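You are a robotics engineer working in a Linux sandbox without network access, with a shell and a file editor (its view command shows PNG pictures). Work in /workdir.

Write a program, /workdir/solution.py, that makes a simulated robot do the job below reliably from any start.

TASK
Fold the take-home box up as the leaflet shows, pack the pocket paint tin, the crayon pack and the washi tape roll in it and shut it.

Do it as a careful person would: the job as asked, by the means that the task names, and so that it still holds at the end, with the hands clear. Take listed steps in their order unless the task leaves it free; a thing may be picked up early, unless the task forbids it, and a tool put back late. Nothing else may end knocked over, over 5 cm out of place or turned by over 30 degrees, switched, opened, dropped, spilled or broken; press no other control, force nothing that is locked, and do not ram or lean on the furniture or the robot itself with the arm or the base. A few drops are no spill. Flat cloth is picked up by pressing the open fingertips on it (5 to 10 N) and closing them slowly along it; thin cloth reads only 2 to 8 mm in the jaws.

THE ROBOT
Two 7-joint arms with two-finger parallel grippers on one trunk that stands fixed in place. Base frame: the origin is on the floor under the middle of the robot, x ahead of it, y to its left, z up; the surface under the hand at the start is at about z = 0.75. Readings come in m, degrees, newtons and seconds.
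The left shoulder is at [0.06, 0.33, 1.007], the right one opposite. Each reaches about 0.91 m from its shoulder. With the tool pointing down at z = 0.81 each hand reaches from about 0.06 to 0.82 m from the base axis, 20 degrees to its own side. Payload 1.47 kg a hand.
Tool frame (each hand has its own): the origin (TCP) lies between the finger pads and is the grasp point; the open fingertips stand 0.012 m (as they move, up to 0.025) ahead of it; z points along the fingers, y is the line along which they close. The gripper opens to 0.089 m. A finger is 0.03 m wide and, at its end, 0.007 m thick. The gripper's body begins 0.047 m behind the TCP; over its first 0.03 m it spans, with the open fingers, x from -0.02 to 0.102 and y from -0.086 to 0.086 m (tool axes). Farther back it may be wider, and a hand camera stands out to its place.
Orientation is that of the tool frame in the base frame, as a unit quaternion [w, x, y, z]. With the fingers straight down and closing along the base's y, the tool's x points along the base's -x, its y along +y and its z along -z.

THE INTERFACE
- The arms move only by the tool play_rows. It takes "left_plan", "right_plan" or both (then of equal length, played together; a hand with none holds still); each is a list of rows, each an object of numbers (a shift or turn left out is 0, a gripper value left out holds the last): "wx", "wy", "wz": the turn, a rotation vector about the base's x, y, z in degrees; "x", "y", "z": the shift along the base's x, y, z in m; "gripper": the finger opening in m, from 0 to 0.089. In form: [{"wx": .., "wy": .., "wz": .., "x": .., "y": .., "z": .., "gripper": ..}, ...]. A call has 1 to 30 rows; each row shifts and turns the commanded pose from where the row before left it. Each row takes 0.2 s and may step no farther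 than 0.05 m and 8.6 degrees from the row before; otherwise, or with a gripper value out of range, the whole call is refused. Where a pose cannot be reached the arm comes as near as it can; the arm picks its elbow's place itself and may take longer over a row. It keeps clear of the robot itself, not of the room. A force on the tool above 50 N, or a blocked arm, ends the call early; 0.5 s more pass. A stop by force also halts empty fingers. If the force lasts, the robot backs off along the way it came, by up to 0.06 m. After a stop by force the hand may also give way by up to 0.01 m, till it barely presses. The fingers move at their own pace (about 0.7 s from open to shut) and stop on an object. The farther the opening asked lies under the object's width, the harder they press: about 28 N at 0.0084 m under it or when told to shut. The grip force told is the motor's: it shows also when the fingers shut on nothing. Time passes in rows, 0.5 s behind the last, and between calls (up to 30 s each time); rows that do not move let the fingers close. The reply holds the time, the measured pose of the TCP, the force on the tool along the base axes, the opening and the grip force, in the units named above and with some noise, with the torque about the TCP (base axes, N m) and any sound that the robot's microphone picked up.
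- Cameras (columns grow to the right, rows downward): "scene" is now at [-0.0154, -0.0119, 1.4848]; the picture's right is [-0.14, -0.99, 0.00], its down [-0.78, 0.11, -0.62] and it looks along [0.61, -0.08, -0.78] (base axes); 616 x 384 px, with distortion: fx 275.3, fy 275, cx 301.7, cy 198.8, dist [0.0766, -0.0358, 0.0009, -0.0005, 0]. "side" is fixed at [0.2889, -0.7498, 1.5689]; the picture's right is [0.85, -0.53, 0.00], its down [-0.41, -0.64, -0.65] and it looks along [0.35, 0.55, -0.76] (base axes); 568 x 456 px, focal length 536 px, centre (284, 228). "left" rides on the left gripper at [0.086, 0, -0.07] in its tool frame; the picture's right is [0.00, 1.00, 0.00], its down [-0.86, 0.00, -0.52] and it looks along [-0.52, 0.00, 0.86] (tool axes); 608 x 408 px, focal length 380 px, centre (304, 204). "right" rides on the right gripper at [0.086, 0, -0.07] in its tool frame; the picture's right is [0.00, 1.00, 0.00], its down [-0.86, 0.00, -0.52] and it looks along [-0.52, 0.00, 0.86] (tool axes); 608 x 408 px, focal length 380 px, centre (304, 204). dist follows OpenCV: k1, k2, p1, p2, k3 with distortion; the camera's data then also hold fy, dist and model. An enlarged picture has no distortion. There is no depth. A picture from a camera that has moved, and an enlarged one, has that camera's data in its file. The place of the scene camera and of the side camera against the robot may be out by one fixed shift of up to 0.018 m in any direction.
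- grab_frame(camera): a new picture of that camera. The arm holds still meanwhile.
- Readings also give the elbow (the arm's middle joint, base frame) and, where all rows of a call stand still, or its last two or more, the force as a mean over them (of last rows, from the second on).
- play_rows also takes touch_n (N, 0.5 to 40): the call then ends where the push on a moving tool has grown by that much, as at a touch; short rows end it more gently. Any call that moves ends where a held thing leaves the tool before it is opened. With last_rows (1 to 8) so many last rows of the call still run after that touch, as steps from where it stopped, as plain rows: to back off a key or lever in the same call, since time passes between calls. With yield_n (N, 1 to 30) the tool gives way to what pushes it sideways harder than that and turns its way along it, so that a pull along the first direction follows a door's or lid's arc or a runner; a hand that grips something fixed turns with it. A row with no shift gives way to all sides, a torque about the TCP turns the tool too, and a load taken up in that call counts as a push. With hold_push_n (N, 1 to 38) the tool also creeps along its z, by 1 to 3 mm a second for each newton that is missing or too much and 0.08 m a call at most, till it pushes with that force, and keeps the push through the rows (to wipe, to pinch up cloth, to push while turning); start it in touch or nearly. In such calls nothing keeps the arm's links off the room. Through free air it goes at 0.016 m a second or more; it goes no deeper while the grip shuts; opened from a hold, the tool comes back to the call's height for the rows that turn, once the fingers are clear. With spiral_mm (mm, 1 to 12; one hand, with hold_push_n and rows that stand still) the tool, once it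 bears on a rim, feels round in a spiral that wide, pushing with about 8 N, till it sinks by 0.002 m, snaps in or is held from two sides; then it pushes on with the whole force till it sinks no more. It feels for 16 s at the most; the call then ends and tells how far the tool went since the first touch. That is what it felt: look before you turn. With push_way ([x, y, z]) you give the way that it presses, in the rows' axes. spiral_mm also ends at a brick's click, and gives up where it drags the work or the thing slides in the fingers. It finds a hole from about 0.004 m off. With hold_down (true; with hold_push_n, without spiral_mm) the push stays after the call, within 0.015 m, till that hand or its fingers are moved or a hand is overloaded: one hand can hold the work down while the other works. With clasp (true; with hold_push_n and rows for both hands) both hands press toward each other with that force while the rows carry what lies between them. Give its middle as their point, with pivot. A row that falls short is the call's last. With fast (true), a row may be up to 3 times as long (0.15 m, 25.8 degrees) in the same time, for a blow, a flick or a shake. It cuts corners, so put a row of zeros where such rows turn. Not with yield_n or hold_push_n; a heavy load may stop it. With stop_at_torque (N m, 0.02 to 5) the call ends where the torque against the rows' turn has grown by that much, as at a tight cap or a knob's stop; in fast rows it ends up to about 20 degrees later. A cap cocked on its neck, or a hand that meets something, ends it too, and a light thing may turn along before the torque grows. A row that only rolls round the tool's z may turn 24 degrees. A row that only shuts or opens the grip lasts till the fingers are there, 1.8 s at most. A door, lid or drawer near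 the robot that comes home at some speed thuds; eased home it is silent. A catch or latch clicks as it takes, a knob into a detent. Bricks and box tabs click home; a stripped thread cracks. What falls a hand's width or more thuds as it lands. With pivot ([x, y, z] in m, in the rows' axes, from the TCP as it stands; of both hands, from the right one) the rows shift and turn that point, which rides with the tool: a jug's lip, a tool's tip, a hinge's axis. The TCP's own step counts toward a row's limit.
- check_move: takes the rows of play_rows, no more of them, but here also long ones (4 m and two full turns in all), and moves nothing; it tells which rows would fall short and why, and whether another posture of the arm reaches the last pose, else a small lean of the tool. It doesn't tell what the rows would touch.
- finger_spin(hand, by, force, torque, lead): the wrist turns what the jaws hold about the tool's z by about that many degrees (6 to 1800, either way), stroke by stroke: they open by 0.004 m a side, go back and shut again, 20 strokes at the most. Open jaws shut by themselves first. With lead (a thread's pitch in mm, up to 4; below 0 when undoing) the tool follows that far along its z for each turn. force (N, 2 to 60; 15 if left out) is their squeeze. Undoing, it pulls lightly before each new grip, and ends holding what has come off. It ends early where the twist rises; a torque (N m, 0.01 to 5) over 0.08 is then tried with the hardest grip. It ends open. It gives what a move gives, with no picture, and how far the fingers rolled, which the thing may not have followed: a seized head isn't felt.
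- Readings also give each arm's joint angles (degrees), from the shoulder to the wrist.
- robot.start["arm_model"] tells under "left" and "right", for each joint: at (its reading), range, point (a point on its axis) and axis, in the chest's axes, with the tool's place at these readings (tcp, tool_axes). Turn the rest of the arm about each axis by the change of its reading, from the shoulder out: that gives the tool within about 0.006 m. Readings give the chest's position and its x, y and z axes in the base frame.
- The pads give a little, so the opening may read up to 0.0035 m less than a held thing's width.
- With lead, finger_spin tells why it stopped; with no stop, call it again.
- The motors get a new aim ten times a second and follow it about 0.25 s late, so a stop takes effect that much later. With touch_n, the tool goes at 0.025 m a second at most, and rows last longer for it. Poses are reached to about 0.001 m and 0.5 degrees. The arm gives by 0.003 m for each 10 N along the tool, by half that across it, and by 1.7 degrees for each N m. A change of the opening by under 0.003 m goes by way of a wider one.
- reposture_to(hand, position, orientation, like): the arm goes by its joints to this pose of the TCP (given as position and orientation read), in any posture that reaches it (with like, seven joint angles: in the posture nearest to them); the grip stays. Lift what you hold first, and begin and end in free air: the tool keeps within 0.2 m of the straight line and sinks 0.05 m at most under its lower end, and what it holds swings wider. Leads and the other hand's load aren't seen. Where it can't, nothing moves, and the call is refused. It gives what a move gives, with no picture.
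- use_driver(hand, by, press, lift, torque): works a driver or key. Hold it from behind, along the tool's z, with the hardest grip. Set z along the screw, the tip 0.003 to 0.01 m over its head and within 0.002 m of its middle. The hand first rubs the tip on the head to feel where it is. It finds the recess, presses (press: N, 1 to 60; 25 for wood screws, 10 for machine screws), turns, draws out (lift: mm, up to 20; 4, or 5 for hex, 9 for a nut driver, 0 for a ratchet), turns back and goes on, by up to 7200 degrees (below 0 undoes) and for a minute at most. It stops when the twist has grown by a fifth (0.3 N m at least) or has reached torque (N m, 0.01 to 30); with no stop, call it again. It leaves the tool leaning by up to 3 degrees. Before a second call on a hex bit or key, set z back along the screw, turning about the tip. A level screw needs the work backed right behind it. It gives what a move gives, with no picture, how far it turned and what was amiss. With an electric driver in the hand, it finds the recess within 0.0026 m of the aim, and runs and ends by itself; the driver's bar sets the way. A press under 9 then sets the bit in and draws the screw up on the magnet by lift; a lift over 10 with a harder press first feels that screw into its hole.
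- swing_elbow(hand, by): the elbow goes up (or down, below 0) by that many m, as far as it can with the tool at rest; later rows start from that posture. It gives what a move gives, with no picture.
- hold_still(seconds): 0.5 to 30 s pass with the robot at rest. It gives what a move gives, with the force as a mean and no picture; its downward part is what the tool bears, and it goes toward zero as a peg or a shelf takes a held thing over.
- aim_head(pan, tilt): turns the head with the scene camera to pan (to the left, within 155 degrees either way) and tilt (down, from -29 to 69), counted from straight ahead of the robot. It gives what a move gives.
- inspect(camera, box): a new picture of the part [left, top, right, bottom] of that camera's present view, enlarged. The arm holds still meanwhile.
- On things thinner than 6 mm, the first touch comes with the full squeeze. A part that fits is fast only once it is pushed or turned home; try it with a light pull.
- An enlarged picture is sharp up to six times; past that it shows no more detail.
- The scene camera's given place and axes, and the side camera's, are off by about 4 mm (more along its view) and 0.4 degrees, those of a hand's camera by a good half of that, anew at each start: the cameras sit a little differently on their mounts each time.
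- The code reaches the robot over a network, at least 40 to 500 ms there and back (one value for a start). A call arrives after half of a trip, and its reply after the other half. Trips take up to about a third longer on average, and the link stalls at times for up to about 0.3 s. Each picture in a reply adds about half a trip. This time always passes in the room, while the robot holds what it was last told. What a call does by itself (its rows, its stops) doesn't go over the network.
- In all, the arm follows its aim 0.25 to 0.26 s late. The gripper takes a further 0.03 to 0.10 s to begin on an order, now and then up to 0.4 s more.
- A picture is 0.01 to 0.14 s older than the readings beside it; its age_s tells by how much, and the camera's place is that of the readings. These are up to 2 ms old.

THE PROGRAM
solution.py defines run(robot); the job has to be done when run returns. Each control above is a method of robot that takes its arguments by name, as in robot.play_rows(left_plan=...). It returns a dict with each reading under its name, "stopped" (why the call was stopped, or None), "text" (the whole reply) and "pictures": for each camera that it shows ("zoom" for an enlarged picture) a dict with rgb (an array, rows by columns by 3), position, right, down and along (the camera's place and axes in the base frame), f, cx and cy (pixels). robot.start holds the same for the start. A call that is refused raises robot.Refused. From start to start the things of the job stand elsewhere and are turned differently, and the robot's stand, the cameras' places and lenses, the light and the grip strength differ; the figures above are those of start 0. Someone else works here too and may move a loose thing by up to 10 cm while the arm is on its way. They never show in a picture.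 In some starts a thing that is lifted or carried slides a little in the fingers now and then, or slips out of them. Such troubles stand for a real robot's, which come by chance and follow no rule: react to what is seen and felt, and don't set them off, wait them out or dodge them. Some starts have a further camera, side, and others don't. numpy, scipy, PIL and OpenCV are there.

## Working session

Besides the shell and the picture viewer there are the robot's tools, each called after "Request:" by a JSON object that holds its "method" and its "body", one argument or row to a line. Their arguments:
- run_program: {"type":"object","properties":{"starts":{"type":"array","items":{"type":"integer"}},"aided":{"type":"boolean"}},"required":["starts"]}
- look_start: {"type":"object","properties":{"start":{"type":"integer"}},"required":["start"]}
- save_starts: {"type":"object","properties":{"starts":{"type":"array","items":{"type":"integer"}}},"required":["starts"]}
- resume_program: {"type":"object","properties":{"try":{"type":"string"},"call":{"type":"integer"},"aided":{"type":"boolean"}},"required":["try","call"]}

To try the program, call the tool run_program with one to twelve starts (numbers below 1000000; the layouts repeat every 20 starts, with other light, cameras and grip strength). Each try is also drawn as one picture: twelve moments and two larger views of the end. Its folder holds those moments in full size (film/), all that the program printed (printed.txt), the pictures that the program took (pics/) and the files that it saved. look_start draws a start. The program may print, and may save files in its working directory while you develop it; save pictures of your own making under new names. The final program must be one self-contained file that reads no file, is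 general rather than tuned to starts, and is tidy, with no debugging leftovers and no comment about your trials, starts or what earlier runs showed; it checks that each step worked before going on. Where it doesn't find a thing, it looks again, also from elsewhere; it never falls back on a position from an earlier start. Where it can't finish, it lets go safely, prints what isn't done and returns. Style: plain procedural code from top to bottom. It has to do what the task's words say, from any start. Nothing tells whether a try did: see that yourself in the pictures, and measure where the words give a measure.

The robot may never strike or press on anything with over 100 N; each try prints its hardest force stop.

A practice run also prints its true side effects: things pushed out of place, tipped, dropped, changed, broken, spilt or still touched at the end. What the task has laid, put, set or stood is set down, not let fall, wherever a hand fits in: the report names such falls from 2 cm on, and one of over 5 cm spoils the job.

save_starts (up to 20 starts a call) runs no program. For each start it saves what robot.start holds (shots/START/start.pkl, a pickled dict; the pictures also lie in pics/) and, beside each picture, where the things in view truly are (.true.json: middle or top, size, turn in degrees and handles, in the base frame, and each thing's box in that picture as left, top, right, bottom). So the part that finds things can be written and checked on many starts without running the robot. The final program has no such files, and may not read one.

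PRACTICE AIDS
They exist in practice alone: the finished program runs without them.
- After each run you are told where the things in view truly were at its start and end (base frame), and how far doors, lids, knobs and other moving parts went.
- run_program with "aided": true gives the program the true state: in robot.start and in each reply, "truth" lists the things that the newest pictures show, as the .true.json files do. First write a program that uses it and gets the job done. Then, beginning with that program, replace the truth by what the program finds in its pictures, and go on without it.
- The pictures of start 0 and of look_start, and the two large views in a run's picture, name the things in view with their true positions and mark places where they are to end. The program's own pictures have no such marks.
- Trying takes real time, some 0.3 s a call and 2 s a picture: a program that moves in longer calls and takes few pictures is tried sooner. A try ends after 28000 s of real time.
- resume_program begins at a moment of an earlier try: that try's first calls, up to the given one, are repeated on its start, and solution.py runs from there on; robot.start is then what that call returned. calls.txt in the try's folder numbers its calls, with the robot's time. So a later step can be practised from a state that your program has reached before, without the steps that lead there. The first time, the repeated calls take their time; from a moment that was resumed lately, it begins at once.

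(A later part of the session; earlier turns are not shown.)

```bash
cd /workdir && ls src dev && wc -l src/*.py && cat src/a_head.py src/b_motion.py
```

```text
dev:
build.py
c2.py
c3.py
c4.py
c5.py
col.py
e1.py
e2.py
e3.py
e4.py
e5.py
e6.py
e7.py
e8.py
e9.py
ed.py
final_v1.py
fitc.py
harness.py
ik.py
lib0.py
lib1.py
mont.py
o1.py
o10.py
o11.py
o2.py
o3.py
o4.py
o5.py
o6.py
o7.py
o8.py
o9.py
off.py
rect.py
rl.py
s1.py
s2.py
s3.py
s4.py
s5.py
s6.py
s7.py
src_bak1
src_bak2
sum
t.py
top.py
tr
ts
x1.py
x2.py
x3.py

src:
a_head.py
b_motion.py
c_see.py
d_survey.py
e_items.py
f_fold.py
g_lid.py
z_run.py
  110 src/a_head.py
  199 src/b_motion.py
  322 src/c_see.py
  129 src/d_survey.py
  168 src/e_items.py
  235 src/f_fold.py
  182 src/g_lid.py
   53 src/z_run.py
 1398 total
"""Fold the take-home box, pack the paint tin, the crayons and the tape roll in it, and shut it.

Lengths are in mm and angles in degrees. Box coordinates start on the table under the middle of
the box's base: x points away from the robot, y toward the front wall, z up. Creased card springs
back by nearly half, so every crease is bent well past the angle at which it is to rest.
"""
import re
from contextlib import suppress

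import cv2
import numpy as np
from scipy.ndimage import map_coordinates
from scipy.spatial.transform import Rotation

TABLE = 750.0
DOWN = np.diag([-1.0, 1.0, -1.0])
SHOULDER = {'left': np.array([60.0, 330.0, 1007.0]), 'right': np.array([60.0, -330.0, 1007.0])}
STOW = {'left': np.array([330.0, 430.0, 1040.0]), 'right': np.array([330.0, -500.0, 1040.0])}
STOW_YAW = {'left': 140.0, 'right': -140.0}
JOINT_STIFFNESS = np.array([550.0, 780.0, 1200.0, 2000.0, 260.0, 220.0, 70.0])
SIDE = {-1: 'near', 1: 'far'}
END = {-1: 'back', 1: 'front'}


def both_halves(points):
    return points + [(-x, y) for x, y in reversed(points)]


# Each panel of the flat blank: the panel it hangs on, a point of its crease, the way it extends, its outline.
PANELS = {
    'base': (None, (0, 0), (0, 1), both_halves([(81.4, -86.6), (81.4, 86.6)])),
    'front wall': ('base', (0, 86.6), (0, 1), both_halves([(83, 86.6), (83, 139.7)])),
    'wall top': ('front wall', (0, 139.7), (0, 1), both_halves([(79, 139.7), (79, 146.6)])),
    'inner wall': ('wall top', (0, 146.6), (0, 1),
                   both_halves([(79, 146.6), (76, 198), (62, 198), (61, 201), (29, 201), (28, 198)])),
    'back wall': ('base', (0, -86.6), (0, -1), both_halves([(81.4, -86.6), (81.4, -139.4)])),
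    'lid': ('back wall', (0, -139.4), (0, -1), both_halves([(77, -139.4), (77, -302.5)])),
    'flap': ('lid', (0, -302.5), (0, -1), both_halves([(72, -302.5), (61, -347)])),
}
for s in SIDE:
    PANELS[f'{SIDE[s]} side'] = ('base', (s * 81.4, 0), (s, 0), [
        (s * x, y) for x, y in ((81.4, -83.3), (134.8, -83.3), (134.8, 83.3), (81.4, 83.3))])
    PANELS[f'{SIDE[s]} wing'] = ('lid', (s * 77, 0), (s, 0), [
        (s * x, y) for x, y in ((77, -146), (83, -147), (93, -153), (101, -162), (110, -176), (122, -195),
                                (122, -278), (77, -296))])
    for e in END:
        PANELS[f'{SIDE[s]} {END[e]} ear'] = (f'{SIDE[s]} side', (0, e * 83.3), (0, e), [
            (s * x, e * y) for x, y in ((85, 83.3), (133, 83.3), (133, 123), (123, 143), (85, 143))])

# Each item: length, width, height, and its place in the box.
ITEMS = {
    'paint tin': (80, 50, 18, (-30, -32)),
    'crayon pack': (90, 42, 18, (32, -27)),
    'tape roll': (46, 46, 19, (-18, 42)),
}

link = {}   # the robot, its latest readings and a picture that gives the scene camera's view
aim = {}    # the commanded pose of each hand
model = {}  # the box's place, the angle of each crease and the mounting errors of the cameras


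# ---------------------------------------------------------------- geometry

def sin(angle):
    return np.sin(np.radians(angle))


def cos(angle):
    return np.cos(np.radians(angle))


def turn(axis, angle):
    return Rotation.from_rotvec(np.array(axis, float) * angle, degrees=True).as_matrix()


def rx(angle):
    return turn((1, 0, 0), angle)


def ry(angle):
    return turn((0, 1, 0), angle)


def rz(angle):
    return turn((0, 0, 1), angle)


def box_pose():
    return np.array([model['x'], model['y'], model['yaw']])


def from_box(point):
    return np.array([model['x'], model['y'], TABLE]) + np.asarray(point, float) @ rz(model['yaw']).T


def to_box(point):
    return (point - np.array([model['x'], model['y'], TABLE])) @ rz(model['yaw'])


def panel_frames(state):
    """The turn and shift that take each panel's flat outline to its place in the base frame."""
    frames = {'base': (rz(state['yaw']), np.array([state['x'], state['y'], TABLE + 1.5]))}
    for name, (parent, crease, way, _) in PANELS.items():
        if parent:
            rotation, shift = frames[parent]
            fold, pivot = turn((way[1], -way[0], 0), state[name]), np.array([*crease, 0.0])
            frames[name] = (rotation @ fold, shift + rotation @ (pivot - fold @ pivot))
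    return frames


# ---------------------------------------------------------------- moving the arms

class OutOfReach(RuntimeError):
    pass


def call(control, **arguments):
    reply = getattr(link['robot'], control)(**arguments)
    if 'left_position' in reply:
        link['now'] = reply
    return reply


def pose(hand):
    w, x, y, z = link['now'][hand + '_orientation']
    return np.array(link['now'][hand + '_position']) * 1000, Rotation.from_quat([x, y, z, w]).as_matrix()


def opening(hand):
    return link['now'][hand + '_grip_width'] * 1000


def force(hand):
    """The force on the tool in box axes."""
    return np.array(link['now'][hand + '_contact_force']) @ rz(model['yaw'])


def finger_length(gap):
    """How far the fingertips stand ahead of the TCP at this opening."""
    return np.sqrt(55.0 ** 2 - (gap / 2 - 8.985) ** 2) - 30.04


def tips(point, rotation, gap=0.0, edge=0.0):
    """The waypoint that puts the fingertips at a point of the box; edge moves that spot along the tool's x."""
    rotation = rz(model['yaw']) @ rotation
    return from_box(point) - rotation @ [edge, 0, finger_length(gap)], rotation, gap


def tips_now(hand):
    position, rotation = pose(hand)
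    return to_box(position + rotation[:, 2] * finger_length(opening(hand)))


def split(start, waypoints, step, swing):
    """Poses along straight lines through the waypoints, at most one step and one swing apart."""
    position, rotation = start
    poses = []
    for goal, goal_rotation, gap in waypoints:
        change = Rotation.from_matrix(goal_rotation @ rotation.T).as_rotvec(degrees=True)
        count = max(1, int(np.ceil(max(np.linalg.norm(goal - position) / step, np.linalg.norm(change) / swing))))
        poses += [(position + (goal - position) * i / count, turn(change, i / count) @ rotation, gap)
                  for i in range(1, count + 1)]
        position, rotation = goal, goal_rotation
    return poses


def move(hand, waypoints, step=40, swing=8, **options):
    """Move through waypoints (position, rotation, opening). Tells whether a touch ended the move early."""
    poses = split(aim[hand], waypoints, step, swing)
    while poses:
        poses = split(aim[hand], poses[:1], 45, 8.3) + poses[1:]
        position, rotation = aim[hand]
        rows = []
        for goal, goal_rotation, gap in poses[:30]:
            change = Rotation.from_matrix(goal_rotation @ rotation.T).as_rotvec(degrees=True)
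            rows.append(dict(zip(('x', 'y', 'z', 'wx', 'wy', 'wz'), map(float, [*(goal - position) / 1000, *change]))))
            # The gripper makes a change of under 3 mm by way of a wider opening, so such changes are left out.
            if gap is not None and abs(gap - link.get(hand + ' gap', np.inf)) >= 3:
                rows[-1]['gripper'] = float(gap) / 1000
                link[hand + ' gap'] = gap
            position, rotation = goal, goal_rotation
        reply = call('play_rows', **{hand + '_plan': rows}, **options)
        stopped = reply['stopped'] or ''
        if not stopped and 'out of reach' not in reply['text']:
            aim[hand], poses = (position, rotation), poses[30:]
            continue
        link[hand + ' gap'] = np.inf
        aim.update({name: pose(name) for name in aim})
        if 'as much as was asked' in stopped:
            return True
        if 'held thing left' in stopped:
            poses = poses[int(re.search(r'row (\d+)', stopped)[1]) - 1:]
        elif stopped:
            raise RuntimeError(f'the {hand} hand was {stopped}')
        else:
            short = re.search(r'row (\d+):.*short by ([\d.]+) m and ([\d.]+) degrees', reply['text'])
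            if not short or float(short[2]) > 0.012 or float(short[3]) > 4:
                raise OutOfReach(f'the {hand} hand cannot reach there')
            poses = poses[int(short[1]):]
    return False


def grip(hand, gap):
    call('play_rows', **{hand + '_plan': [{'gripper': gap / 1000}]})
    link[hand + ' gap'] = gap


def shifted(hand, shift, gap=None):
    """The waypoint that lies by a shift in base axes from the commanded pose."""
    return aim[hand][0] + shift, aim[hand][1], gap


def settle(hand):
    """Let the hand come to rest in free air and count further moves from where it truly is."""
    call('play_rows', **{hand + '_plan': [{'x': 0.0}] * 2})
    aim[hand] = pose(hand)


def rise(hand, height):
    """Raise the fingertips to this height over the table; this also ends a hold."""
    aim[hand] = pose(hand)
    if tips_now(hand)[2] < height - 5:
        move(hand, [shifted(hand, [0, 0, height - tips_now(hand)[2]])])
    settle(hand)


def halfway(hand, position):
    return np.array([*(position + STOW[hand])[:2] / 2, max(position[2], TABLE + 250)])


def stow(hand):
    """Raise the hand, take it aside and give the arm a plain posture with the wrist in mid range."""
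    rotation = rz(STOW_YAW[hand]) @ DOWN
    if np.linalg.norm(pose(hand)[0] - STOW[hand]) < 10:
        return
    rise(hand, 120)
    with suppress(OutOfReach):
        move(hand, [(halfway(hand, aim[hand][0]), aim[hand][1], None), (STOW[hand], rotation, None)], step=45)
    grip(hand, 0)
    offset = STOW[hand] - SHOULDER[hand]
    bearing = np.degrees(np.arctan2(offset[1], offset[0]))
    sense = -1 if hand == 'left' else 1
    x, y, z, w = Rotation.from_matrix(rotation).as_quat()
    call('reposture_to', hand=hand, position=(STOW[hand] / 1000).tolist(), orientation=[w, x, y, z],
         like=[sense * bearing, -35, 0, 130, 0, 85, sense * (bearing - STOW_YAW[hand]) - 180])
    aim[hand] = pose(hand)


def stow_both():
    for hand in aim:
        stow(hand)


def approach(hand, waypoints):
    """Come in from the stowed place, turning the tool on the first half of the way."""
    position, rotation, gap = waypoints[0]
    move(hand, [(halfway(hand, position), rotation, gap), *waypoints], step=45)


def press(hand, newtons, shift=(0, 0)):
    """Press straight down and keep pressing, with a small shift in box axes."""
    x, y, _ = rz(model['yaw']) @ [*shift, 0] / 3000
    reply = call('play_rows', **{hand + '_plan': [{'x': float(x), 'y': float(y)}] * 3 + [{'x': 0.0}] * 2},
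                 hold_push_n=newtons, push_way=[0, 0, -1], hold_down=True)
    aim[hand] = pose(hand)
    return reply


def brace(hand, newtons, sideways=(0, 0)):
    """Set the holding hand's push, and its sideways force against what the other hand is about to do."""
    for _ in range(4):
        miss = force(hand)[:2] - sideways
        if np.linalg.norm(miss) < 2.5 and abs(force(hand)[2] - newtons) < 4:
            break
        if press(hand, newtons, np.clip(miss * 0.45, -6, 6))['stopped']:
            press(hand, newtons - 4)
            break
    if force(hand)[2] < newtons / 2:
        raise RuntimeError(f'the {hand} hand does not hold the box down')


def hold(hand, y, rotation, newtons, sideways=(0, 0), gap=0.0):
    """Hold the box down by its base, and see where it lies under the hand."""
    if force(hand)[2] < 8 or np.linalg.norm(tips_now(hand)[:2] - [0, y]) > 12:
        slide_box()
        approach(hand, [tips((0, y, 120), rotation, gap), tips((0, y, 12 + gap / 15), rotation, gap)])
        if not move(hand, [tips((0, y, -3), rotation, gap)], touch_n=3):
            raise RuntimeError('the base was not felt')
        press(hand, newtons / 2)
    brace(hand, newtons, sideways)
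    look()
    if np.linalg.norm(tips_now(hand)[:2] - [0, y]) > 16:
        raise RuntimeError('the box was moved')


def compliance(hand):
    """How far the fingertips give way to a force in this posture, in mm per N along the box's axes."""
    arm = link['robot'].start['arm_model'][hand]
    points, axes = np.array(arm['point']), np.array(arm['axis'])
    tip = np.array(arm['tcp']) + 0.024 * np.array(arm['tool_axes'])[2]
    for j, angle in enumerate(link['now'][hand + '_joint angles']):
        rotation = turn(axes[j], angle - arm['at'][j])
        tip = points[j] + rotation @ (tip - points[j])
        points[j + 1:] = points[j] + (points[j + 1:] - points[j]) @ rotation.T
        axes[j + 1:] = axes[j + 1:] @ rotation.T
    levers = (np.cross(axes, tip - points) @ rz(model['yaw'])).T
    return levers / JOINT_STIFFNESS @ levers.T * 1000
```

```bash
cd /workdir && cat src/g_lid.py src/z_run.py
```

```text
# ---------------------------------------------------------------- folding the lid and shutting it

def lid_point(back, lid, along, off=0.0):
    """The (y, z) of a spot along the lid and off its inner face, for these angles of back wall and lid."""
    slope = back + lid
    return (-86.6 - 52.8 * cos(back) - along * cos(slope) + off * sin(slope),
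            1.5 + 52.8 * sin(back) + along * sin(slope) + off * cos(slope))


def slanted(y, z, dip, gap=0.0):
    """The right hand pointing at the box from behind, dipping by an angle, its lower fingertip at (y, z)."""
    return tips((0, y + gap / 2 * sin(dip), z + gap / 2 * cos(dip)), rx(90 - dip) @ rz(180) @ DOWN, gap)


def lid_slope(along=130):
    """The angle at which the lid stands open, as seen from the foot of the back wall."""
    y, z = lid_point(model['back wall'], model['lid'], along)
    return np.degrees(np.arctan2(z - 1.5, -86.6 - y))


def open_lid_shapes():
    return [{'back wall': slope * 0.7, 'lid': slope * 0.3} for slope in range(0, 70, 3)]


def hold_for_lid():
    stow('right')
    hold('left', -20, rx(-20) @ rz(270) @ DOWN, 30, gap=58)


def raise_back():
    """Scoop the lid up, take it by the flap and swing it upright, which creases the foot of the back wall."""
    def at(slope, dip, gap, radius=236):
        return slanted(*lid_point(slope, 0, radius - 52.8, -2), dip, gap)

    link['shapes'] = open_lid_shapes()
    hold_for_lid()
    if lid_slope(205) < 3:
        approach('right', [edge_pose(-90, (0, -1), (0, 0), 356, 90)])
        prise('right', -90, (0, -1), (0, -86.6), 260.4, 12, (*range(1, 7), *range(8, 36, 2)), curl=0.1)
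        move('right', [edge_pose(-90, (0, -1), (0, 0), 359, 116), slanted(-420, 110, 45, 75)], step=15)
        look([{'lid': angle} for angle in range(0, 20, 2)])
        if lid_slope(205) < 3:
            raise RuntimeError('the lid did not come up')
    else:
        approach('right', [slanted(-420, 110, 45, 75)])
    move('right', [slanted(-410, 6, 45, 75)])
    move('right', [slanted(-325, 6, 45, 75), *(at(slope, 45, 75) for slope in (10, 20, 30, 40))], step=20)
    move('right', [at(40, 45, gap) for gap in (55, 35, 15, 4)])
    grip('right', 0)
    if opening('right') < 1.5:
        raise RuntimeError('the flap is not in the fingers')
    move('right', [at(40, 43, 0, 249)], step=4)
    move('right', [at(slope, slope + 1, 0, 251) for slope in (50, 60, 70, 80, 87, 92, 80, 65, 50, 38)], step=20)
    grip('right', 40)
    move('right', [shifted('right', -aim['right'][1][:, 2] * 70)])
    stow('right')
    look(link['shapes'])
    if lid_slope() < 22:
        raise RuntimeError('the back wall fell flat again')


def wing_pose(s, slope, along, out, up, pitch, splay, gap, edge=0.0):
    """The right hand at a wing: its tips along the lid, out from the wing's crease and up from the lid's face.

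    The jaws close at right angles to a wing that stands at pitch; the fingers point down the crease, splayed."""
    down_crease, face = np.array([0, cos(slope), -sin(slope)]), np.array([0, sin(slope), cos(slope)])
    across = cos(pitch) * np.array([s, 0, 0]) + sin(pitch) * face
    z = cos(splay) * down_crease - sin(splay) * across
    x = s * (sin(splay) * down_crease + cos(splay) * across)
    point = np.array([s * (77 + out), -86.6, 1.5]) - along * down_crease + up * face
    return tips(point, np.stack([x, np.cross(z, x), z], 1), gap, -s * edge)


def fold_wing(s):
    """Twist a wing up between the fingers, then pinch it nearly flat onto the lid so that it rests square."""
    name = f'{SIDE[s]} wing'
    link['shapes'] = [{name: angle} for angle in (*range(0, 60, 10), *range(59, 96, 4))]
    hold_for_lid()
    rest = lid_slope()

    def fork(angle, splay, gap, slope=rest, along=161, radius=22, up=0):
        return wing_pose(s, slope, along, radius * cos(angle), radius * sin(angle) + up, angle, splay, gap)

    def jaws(out, up, pitch, splay, gap, slope=rest, along=160):
        return wing_pose(s, slope, along, out - gap / 2 * sin(pitch), up + gap / 2 * cos(pitch), pitch, splay, gap, 15)

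    if model[name] < 55:
        start = model[name]
        approach('right', [fork(start, 12, 70, along=240, radius=32, up=90), fork(start, 12, 70, along=230, radius=32),
                           fork(start, 15, 70)])
        move('right', [fork(start, 15, 5)])
        grip('right', 5)
        move('right', [fork(angle, min(45, 15 + angle / 3), 5, min(50, rest + angle / 2.5))
                       for angle in (15, 30, 45, 60, 75, 90, 105, 118, 130) if angle > start], step=10, swing=5)
        move('right', [fork(110, 45, 5, 45), fork(90, 45, 5, 40), fork(72, 40, 5)], swing=6)
        move('right', [fork(72, 40, 30)])
        move('right', [fork(72, 40, 30, along=210, radius=80)])
        stow('right')
        look([{name: angle} for angle in (67, *range(0, 60, 10))])
        if model[name] < 55:
            raise RuntimeError(f'the {name} did not come up')
    lifted = rest + (15 if s > 0 else 6)
    approach('right', [jaws(35, 110, 20, 10, 38, along=200), jaws(35, 20, 20, 10, 38, along=200)])
    move('right', [jaws(30, -30, -25, 10, 38, along=170), jaws(-3, -25, -25, 10, 38)])
    move('right', [jaws(-3, -2, -25, 12, 38), jaws(-3, -2, -25, 15, 38, lifted)], step=15)
    move('right', [jaws(-12, -2, -5, 22, 35, lifted), jaws(-36, -2, 0, 30, 35, lifted)], step=5, swing=4)
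    move('right', [jaws(-36, -2, 0, 30, 12, lifted)], step=3)
    grip('right', 12)
    move('right', [jaws(-36, -2, 0, 30, gap, lifted) for gap in (30, 50, 70)])
    move('right', [jaws(-36, -2, 0, 30, 70, rest + 3), jaws(12, -6, 0, 20, 70, along=170),
                   jaws(15, -6, 0, 15, 70, along=260)], step=20)
    stow('right')
    look(link['shapes'])
    if model[name] < 83:
        raise RuntimeError(f'the {name} does not stand square')


def fold_flap():
    """Twist the flap in, but only so far that it stays springy: its push on the front wall keeps the lid shut."""
    link['shapes'] = [{'flap': angle} for angle in range(0, 81, 5)]
    hold_for_lid()
    rest, start = lid_slope(163), model['flap']
    lead = model['back wall'] + model['lid'] - rest

    def fork(slope, angle, gap=5, twist=5, radius=22):
        y, z = lid_point(slope, 0, 163.1)
        dip = slope + angle
        return slanted(y - radius * cos(dip) - gap / 2 * sin(dip), z + radius * sin(dip) - gap / 2 * cos(dip),
                       dip + twist, gap)

    start += lead
    approach('right', [fork(rest, start, 70, 0, 90), fork(rest, start, 70, 0)])
    move('right', [fork(rest, start, 5, 0)])
    grip('right', 5)
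    move('right', [fork(rest, start + 15), fork(32, 60), fork(27, 80), fork(22, 100), fork(20, 112)], step=12)
    move('right', [fork(25, 90, twist=0), fork(rest, 62, twist=0)])
    move('right', [fork(rest, 62, 30, 0), fork(rest, 62, 30, 0, 100), slanted(-330, 270, 80, 30)])
    stow('right')
    look(link['shapes'])
    if model['flap'] < 40:
        raise RuntimeError('the flap did not stay bent')


def shut_lid():
    """Push the lid over while the left hand stops the box, tuck the flap in behind the front wall, press it home."""
    def corner(slope):
        y, z = lid_point(slope, 0, 165)
        return slanted(y - 8, z - 30, 80)

    def clamp(ajar, gap=80, least_dip=40):
        """One finger on the lid, which is ajar by an angle, and the other behind the back wall."""
        y, z = lid_point(88, 92 - ajar, 70, -2)
        dip = max(least_dip, np.degrees(np.arcsin(np.clip((y + 89.5) / gap, -1, 1)))) if gap > 70 else least_dip
        return slanted(y - gap * sin(dip), z - gap * cos(dip), dip, gap)

    def pusher(y, z, lean=0):
        return tips((0, y, z), rx(-lean) @ rz(270) @ DOWN, 80, -15)

    link['shapes'] = [{'back wall': back, 'lid': lid} for back in range(20, 91, 10) for lid in range(5, 96, 10)]
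    slide_box()
    approach('left', [pusher(125, 120, 35), pusher(113, 43, 35), pusher(89, 43, 35)])
    first = min(lid_slope(163) - 5, 80)
    approach('right', [slanted(-330, 260, 80), slanted(-330, corner(first)[0][2] - TABLE - 30, 80), corner(first)])
    move('right', [corner(slope) for slope in np.linspace(first, 90, 7)], step=15)
    move('right', [slanted(*lid_point(84, 16, 125, -5), 65), clamp(70, 0, 50),
                   *(clamp(66, gap, 42) for gap in (20, 40, 60, 80))], step=12)
    move('right', [clamp(ajar) for ajar in (60, 52, 45, 38, 30, 22)], step=8)
    model.update({'back wall': 90, 'lid': 67})
    look()
    move('left', [pusher(110, 60, 25), pusher(118, 74)], step=15)
    move('left', [pusher(102, 72), pusher(92, 65), pusher(82, 60), pusher(72, 59)], step=4)
    move('right', [clamp(ajar) for ajar in (17, 12, 9)], step=3)
    move('left', [pusher(95, 62), pusher(95, 110), pusher(35, 110), pusher(35, 85)], step=20)
    move('left', [pusher(35, 56)], step=4, touch_n=12)
    rise('left', 120)
    move('right', [shifted('right', -aim['right'][1][:, 2] * 100)], step=20)
    stow_both()
    look([{'back wall': 88, 'lid': angle, 'flap': 87} for angle in range(92, 30, -4)])
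    if model['back wall'] + model['lid'] < 174:
        raise RuntimeError('the lid did not stay shut')


# ---------------------------------------------------------------- the job

STEPS = [
    ('find the blank', find_blank, ()),
    ('make room', make_room, ()),
    ('fold the first side', fold_side, (0,)),
    ('slide the box within reach', slide_box, ()),
    ('fold the second side', fold_side, (1,)),
    ('fold the back ears', fold_ears, (-1,)),
    ('fold the front ears', fold_ears, (1,)),
    ('fold and lock the front wall', fold_front, ()),
    ('raise the back wall', raise_back, ()),
    ('fold the near wing', fold_wing, (-1,)),
    ('fold the far wing', fold_wing, (1,)),
    ('fold the flap', fold_flap, ()),
    ('pack the items', pack, ()),
    ('shut the lid', shut_lid, ()),
]


def let_go():
    """Open whatever the fingers hold and take both hands clear, the one that holds the box down last."""
    for hand in sorted(aim, key=lambda hand: force(hand)[2]):
        for _ in range(3):
            try:
                if opening(hand) > 1.5 and force(hand)[2] < 12:
                    grip(hand, min(opening(hand) + 30, 89))
                stow(hand)
                break
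            except (RuntimeError, link['robot'].Refused) as trouble:
                print(f'Clearing the {hand} hand: {trouble}.')


def run(robot):
    link.update(robot=robot, now=robot.start, gains={}, packed=set())
    aim.update({hand: pose(hand) for hand in SHOULDER})
    model.update({name: 0.0 for name in PANELS}, x=500.0, y=-100.0, yaw=0.0)
    model.update({(camera, i): 0.0 for camera in ('scene', 'right') for i in range(6)})
    for number, (title, step, arguments) in enumerate(STEPS):
        link['shapes'] = []
        for attempt in range(5):
            try:
                if attempt and link['shapes']:
                    look(link['shapes'])
                step(*arguments)
                break
            except (RuntimeError, robot.Refused) as trouble:
                print(f'Could not {title}: {trouble}.')
                let_go()
        else:
            print('Not done: ' + ', '.join(title for title, _, _ in STEPS[number:]) + '.')
            return
    print('The box is folded, packed and shut.')
```

```bash
cd /workdir && cat src/f_fold.py
```

```text
# ---------------------------------------------------------------- folding the tray

def edge_pose(yaw, way, crease, out, height):
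    """Shut fingers, narrow side first, whose leading edge is this far out from a crease and this high."""
    way, upright = np.array([*way, 0.0]), rz(yaw) @ DOWN
    rotation = turn(np.cross(way, [0, 0, 1]), 2) @ upright
    return tips(np.array([*crease, height]) + way * out, rotation, 0, -15 * np.sign(upright[:, 0] @ way))


def prise(hand, yaw, way, crease, length, push, angles, curl=0.0):
    """Push hard on a flat panel's edge, from just outside it, and carry it up by friction.

    The edge follows its arc through the angles; a strip of several panels curls by some mm per degree."""
    outward, up = np.array([*way, 0]), np.array([0, 0, 1])

    def load(angle):
        bend = 200 / length * min(1, angle / 14)
        return outward * (push * cos(angle) + bend * sin(angle)) + up * (push * sin(angle) - bend * cos(angle))

    move(hand, [edge_pose(yaw, way, crease, length + 9, 6)])
    give = compliance(hand)
    # Where the push bends the arm downward, the fingertips would jam on the table, so they come in just over it.
    height = np.clip(0.5 - 8 * (give @ outward)[2], -1, 0.8)
    move(hand, [edge_pose(yaw, way, crease, length + out, height) for out in (7, -4)], step=4)
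    for _ in range(5):
        miss = load(0) + 3 * up - force(hand)
        if abs(miss @ outward) < 1.5 and abs(miss[2]) < 2:
            break
        move(hand, [shifted(hand, rz(model['yaw']) @ np.clip(-give @ miss, -4, 4))], step=2)
    if force(hand) @ outward < push / 2:
        raise RuntimeError('the edge was not felt')
    shifts = [(length - curl * angle) * (outward * cos(angle) + up * sin(angle)) - length * outward
              - give @ (load(angle) - load(0) - 3 * up * min(1, angle / 10)) for angle in angles]
    move(hand, [shifted(hand, rz(model['yaw']) @ shift) for shift in shifts], step=10)


def fold_side(number):
    """Fold a side up: prise it off the table, get a finger behind it and press it far over onto the base."""
    s = link['sides'][number]
    name = f'{SIDE[s]} side'

    def edge(x, height, y=-40):
        return edge_pose(180, (s, 0), (0, y), x, height)

    ears = [f'{SIDE[s]} {end} ear' for end in END.values()]
    link['shapes'] = [{name: angle, **dict.fromkeys(ears, np.clip(1.8 * (66 - angle), -45, 0))}
                      for angle in range(0, 96, 5)]
    hold('left', 50, rx(-25) @ rz(180) @ DOWN, 28, (-s * 7, 0))
    if model[name] < 9:
        approach('right', [edge(146, 90, 35)])
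        prise('right', 180, (s, 0), (s * 81.4, 35), 53.4, 15, range(3, 46, 3))
        move('right', [edge(147, 30, 35)], step=15)
        stow('right')
        look([{name: angle} for angle in range(0, 51, 4)])
        if model[name] < 9:
            raise RuntimeError(f'the {name} did not come up')
    brace('left', 18)
    approach('right', [edge(146, 90)])
    move('right', [edge(143, 25), edge(143, 3)], step=25)
    move('right', [edge(x, z) for x, z in ((129, 3), (124, 10), (119, 18), (110, 27), (97, 34), (81, 38), (52, 40))],
         step=7)
    # From here on the ears bear on the flat walls and lift the base, so the holding hand needs time to give way.
    move('right', [edge(36, 38), edge(18, 21)], step=1.8)
    for _ in range(3):
        if tips_now('right')[2] > 26 and force('right')[2] < 32:
            depth = min(1.5 * (tips_now('right')[2] - 24.5), 6)
            move('right', [shifted('right', rz(model['yaw']) @ [-s * depth / 2, 0, -depth])], step=3)
    move('right', [edge(24, 45), edge(60, 58), edge(100, 70), edge(110, 110)], step=15)
    stow('right')
    look(link['shapes'])
    if model[name] < 74:
        raise RuntimeError(f'the {name} does not stand')


def slide_box():
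    """Look at the box with both hands clear. If it lies off the work pose, take a standing side and slide it there."""
    stow_both()
    look()
    standing = [s for s in SIDE if model[f'{SIDE[s]} side'] > 74]
    if not standing or lid_slope() > 60 or (np.abs(link['work'] - box_pose()) < (8, 8, 2.5)).all():
        return
    s = min(standing, key=lambda s: abs(np.linalg.norm((from_box((s * 85, -30, 0)) - SHOULDER['right'])[:2]) - 380))
    rotation = rz(-90) @ DOWN
    approach('right', [tips((s * 85, -30, 100), rotation, 34), tips((s * 85, -30, 26), rotation, 34)])
    move('right', [tips((s * 83, -30, 26), rotation)])
    grip('right', 0)
    if opening('right') < 1.5:
        raise RuntimeError(f'the {SIDE[s]} side is not in the fingers')
    track = []
    for state in np.linspace(box_pose(), link['work'], 8)[1:]:
        model.update(zip(('x', 'y', 'yaw'), state))
        track.append(tips((s * 81.4, -30, 26), rotation))
    move('right', track, step=12, swing=4)
    grip('right', 30)
    stow('right')
    look()
    if (np.abs(link['work'] - box_pose()) > (15, 20, 5)).any():
        raise RuntimeError('the box did not come along')


def fold_ear(hand, s, e, squeeze):
    """Sweep an ear into the box with one finger and pinch it toward its side to set the crease."""
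    name, rotation = f'{SIDE[s]} {END[e]} ear', rz(90 * e) @ DOWN

    def finger(x, y, gap, z=22):
        return tips((s * (x + gap / 2), e * y, z), rotation, gap)

    link['shapes'] = [{name: angle} for angle in range(-40, 116, 5)]
    move(hand, [finger(80, 150, 10, 110), finger(140, 105, 10, 110), finger(140, 105, 10)])
    # The finger closes in on the crease as it goes: sliding outward would tip the side in and wedge the ear's foot.
    move(hand, [finger(112, 135, 10), finger(96, 152, 10), finger(70, 142, 20), finger(54, 122, 35), finger(51, 98, 50),
                finger(52, 85, 50)], step=10)
    move(hand, [finger(83 - squeeze - slack / 2, 53 + slack, squeeze + slack) for slack in (20, 16, 12, 8, 4, 0, 0)],
         step=5)
    move(hand, [finger(14, 53, 82)], step=8)
    move(hand, [finger(14, 53, 82, 110), tips((0, e * 190, 130), rotation, 50)])
    look(link['shapes'])
    if model[name] < 65:
        raise RuntimeError(f'the {name} did not stay in')


def fold_ears(e):
    """Fold in the two ears at one end. The back ears must rest square, or they would jam the back wall."""
    hand, holder = ('right', 'left') if e < 0 else ('left', 'right')
    stow(hand)
    hold(holder, 50 if e < 0 else -40, rx(25 * e) @ rz(180) @ DOWN, 14)
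    approach(hand, [tips((0, e * 190, 130), rz(90 * e) @ DOWN, 50)])
    for s in SIDE:
        if model[f'{SIDE[s]} {END[e]} ear'] < 65:
            fold_ear(hand, s, e, 17 if e < 0 else 24)
    stow(hand)


def front_pose(y, z, lean, gap=0.0):
    """The left hand leaning over the front, with the inner face of its leading fingertip at (y, z)."""
    return tips((0, y + gap / 2 * cos(lean), z - gap / 2 * sin(lean)), rx(-lean) @ rz(180) @ DOWN, gap)


def front_arc(angle, lean, radius, gap=0.0):
    return front_pose(86.6 + radius * cos(angle), 1.5 + radius * sin(angle), lean, gap)


def front_span(y, z, outer_y, outer_z):
    """Open fingers, one at (y, z) over the inner wall and the other on the front wall's outside."""
    return front_pose(y, z, np.degrees(np.arctan2(z - outer_z, outer_y - y)), np.hypot(z - outer_z, outer_y - y))


def front_shape(front, top, inner):
    return {'front wall': front, 'wall top': top, 'inner wall': inner}


def front_bend():
    return model['wall top'] + model['inner wall']


def bend_front():
    """Crease the flat front at the wall's top while its foot is still stiff, and then at its foot."""
    def edge(y, height):
        return edge_pose(90, (0, 1), (0, 0), y, height)

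    approach('left', [edge(208, 90)])
    if front_bend() < 52:
        if model['front wall'] + front_bend() < 12:
            # The first time, the edge only comes clear of the table; the second time, the finger gets well behind it.
            for curl in (0.2, 0.3):
                prise('left', 90, (0, 1), (0, 86.6), 111.4, 12, range(2, 37, 2), curl)
                move('left', [edge(207, 45)], step=15)
        move('left', [edge(207, 25), edge(207, 3)], step=25)
        move('left', [edge(193, 3), edge(191, 13), edge(187, 23), edge(181, 31), edge(173, 37), edge(162, 41)], step=4)
        move('left', [edge(144, 42), edge(126, 39), edge(114, 32)], step=5)
        move('left', [edge(129, 42), edge(155, 42), edge(185, 42)], step=12)
        look([front_shape(a, b, b / 12) for a in range(0, 31, 6) for b in range(0, 80, 8)])
        if front_bend() < 52:
            raise RuntimeError('the top of the front wall is not creased')
    if model['front wall'] < 28:
        move('left', [edge(185, 30), edge(175, 6)])
        prise('left', 90, (0, 1), (0, 86.6), 55, 13, range(3, 40, 3))
        move('left', [edge(115, 31), edge(98, 36)], step=7)
        move('left', [edge(125, 36), edge(160, 45)], step=12)
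        look([front_shape(a, b, 5) for a in range(8, 56, 6) for b in range(46, 80, 8)])
        if model['front wall'] < 28:
            raise RuntimeError('the front wall did not come up')
    move('left', [edge(175, 70)])


def roll_front():
    """Stand the front wall up with one finger and roll the inner wall down over the ears with the other."""
    move('left', [front_pose(170, 75, 50, 46), front_pose(140, 66, 50, 46)], step=20)
    move('left', [front_arc(65, 50, 73, 46), front_arc(82, 52, 76, 46), front_span(72, 78, 100, 40)], step=8)
    for y, z, outer_z in ((48, 79, 40), (45, 66, 36), (44.5, 54, 32), (46, 44, 28), (49, 35, 24), (54, 27, 21),
                          (54, 21, 18)):
        move('left', [front_span(y, z, 88.5, outer_z)], step=3)
    if tips_now('left')[2] > 30:
        raise RuntimeError('the inner wall does not go down')
    move('left', [front_span(53, 12, 88, 12), front_span(53, 6, 88, 6)], step=3)


def squeeze_front():
    """Pinch the inner wall against the ears. Its tabs scrape hard over the base, so the arm helps a weak grip."""
    for gap in (28, 20, 12, 4):
        move('left', [front_pose(88 - gap, 6, 0, gap)], step=3)
    for y in (90, 96, 102):
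        if opening('left') > 12:
            move('left', [front_pose(y, 7, 0)], step=2)
    move('left', [front_pose(83, 6, 0)], step=3)
    if not 7 < opening('left') < 12:
        raise RuntimeError('the inner wall does not lie against the ears')
    move('left', [front_pose(72, 6, 0, 22)], step=5)
    move('left', [front_pose(72, 80, 0, 22)])


def fold_front():
    """Raise the front wall, roll the inner wall over the ears and press until its tabs click into the base."""
    locked = {**front_shape(90, 90, 90), **{f'{SIDE[s]} {part}': 90 for s in SIDE for part in ('side', 'front ear')}}
    link['shapes'] = [locked, *(front_shape(0, b, 0) for b in (0, 10, 20, 30)),
                      *(front_shape(a, b, c) for a in (15, 25, 45) for b in (35, 50) for c in (5, 25, 45, 60))]
    stow('left')
    hold('right', -40, rx(25) @ rz(180) @ DOWN, 24, (0, -3))
    if model['front wall'] < 80:
        bend_front()
        roll_front()
    else:
        approach('left', [front_pose(53, 110, 0, 48), front_pose(53, 6, 0, 48)])
    squeeze_front()
    move('left', [front_pose(82, 80, 0), front_pose(82, 64, 0)])
    move('left', [front_pose(82, 50, 0)], touch_n=4)
    for newtons in (22, 30):
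        press('left', newtons)
    height = tips_now('left')[2]
    stow('left')
    look(link['shapes'])
    if model['front wall'] < 84 or height > 56.8:
        raise RuntimeError('the tabs are not in their slots')
```

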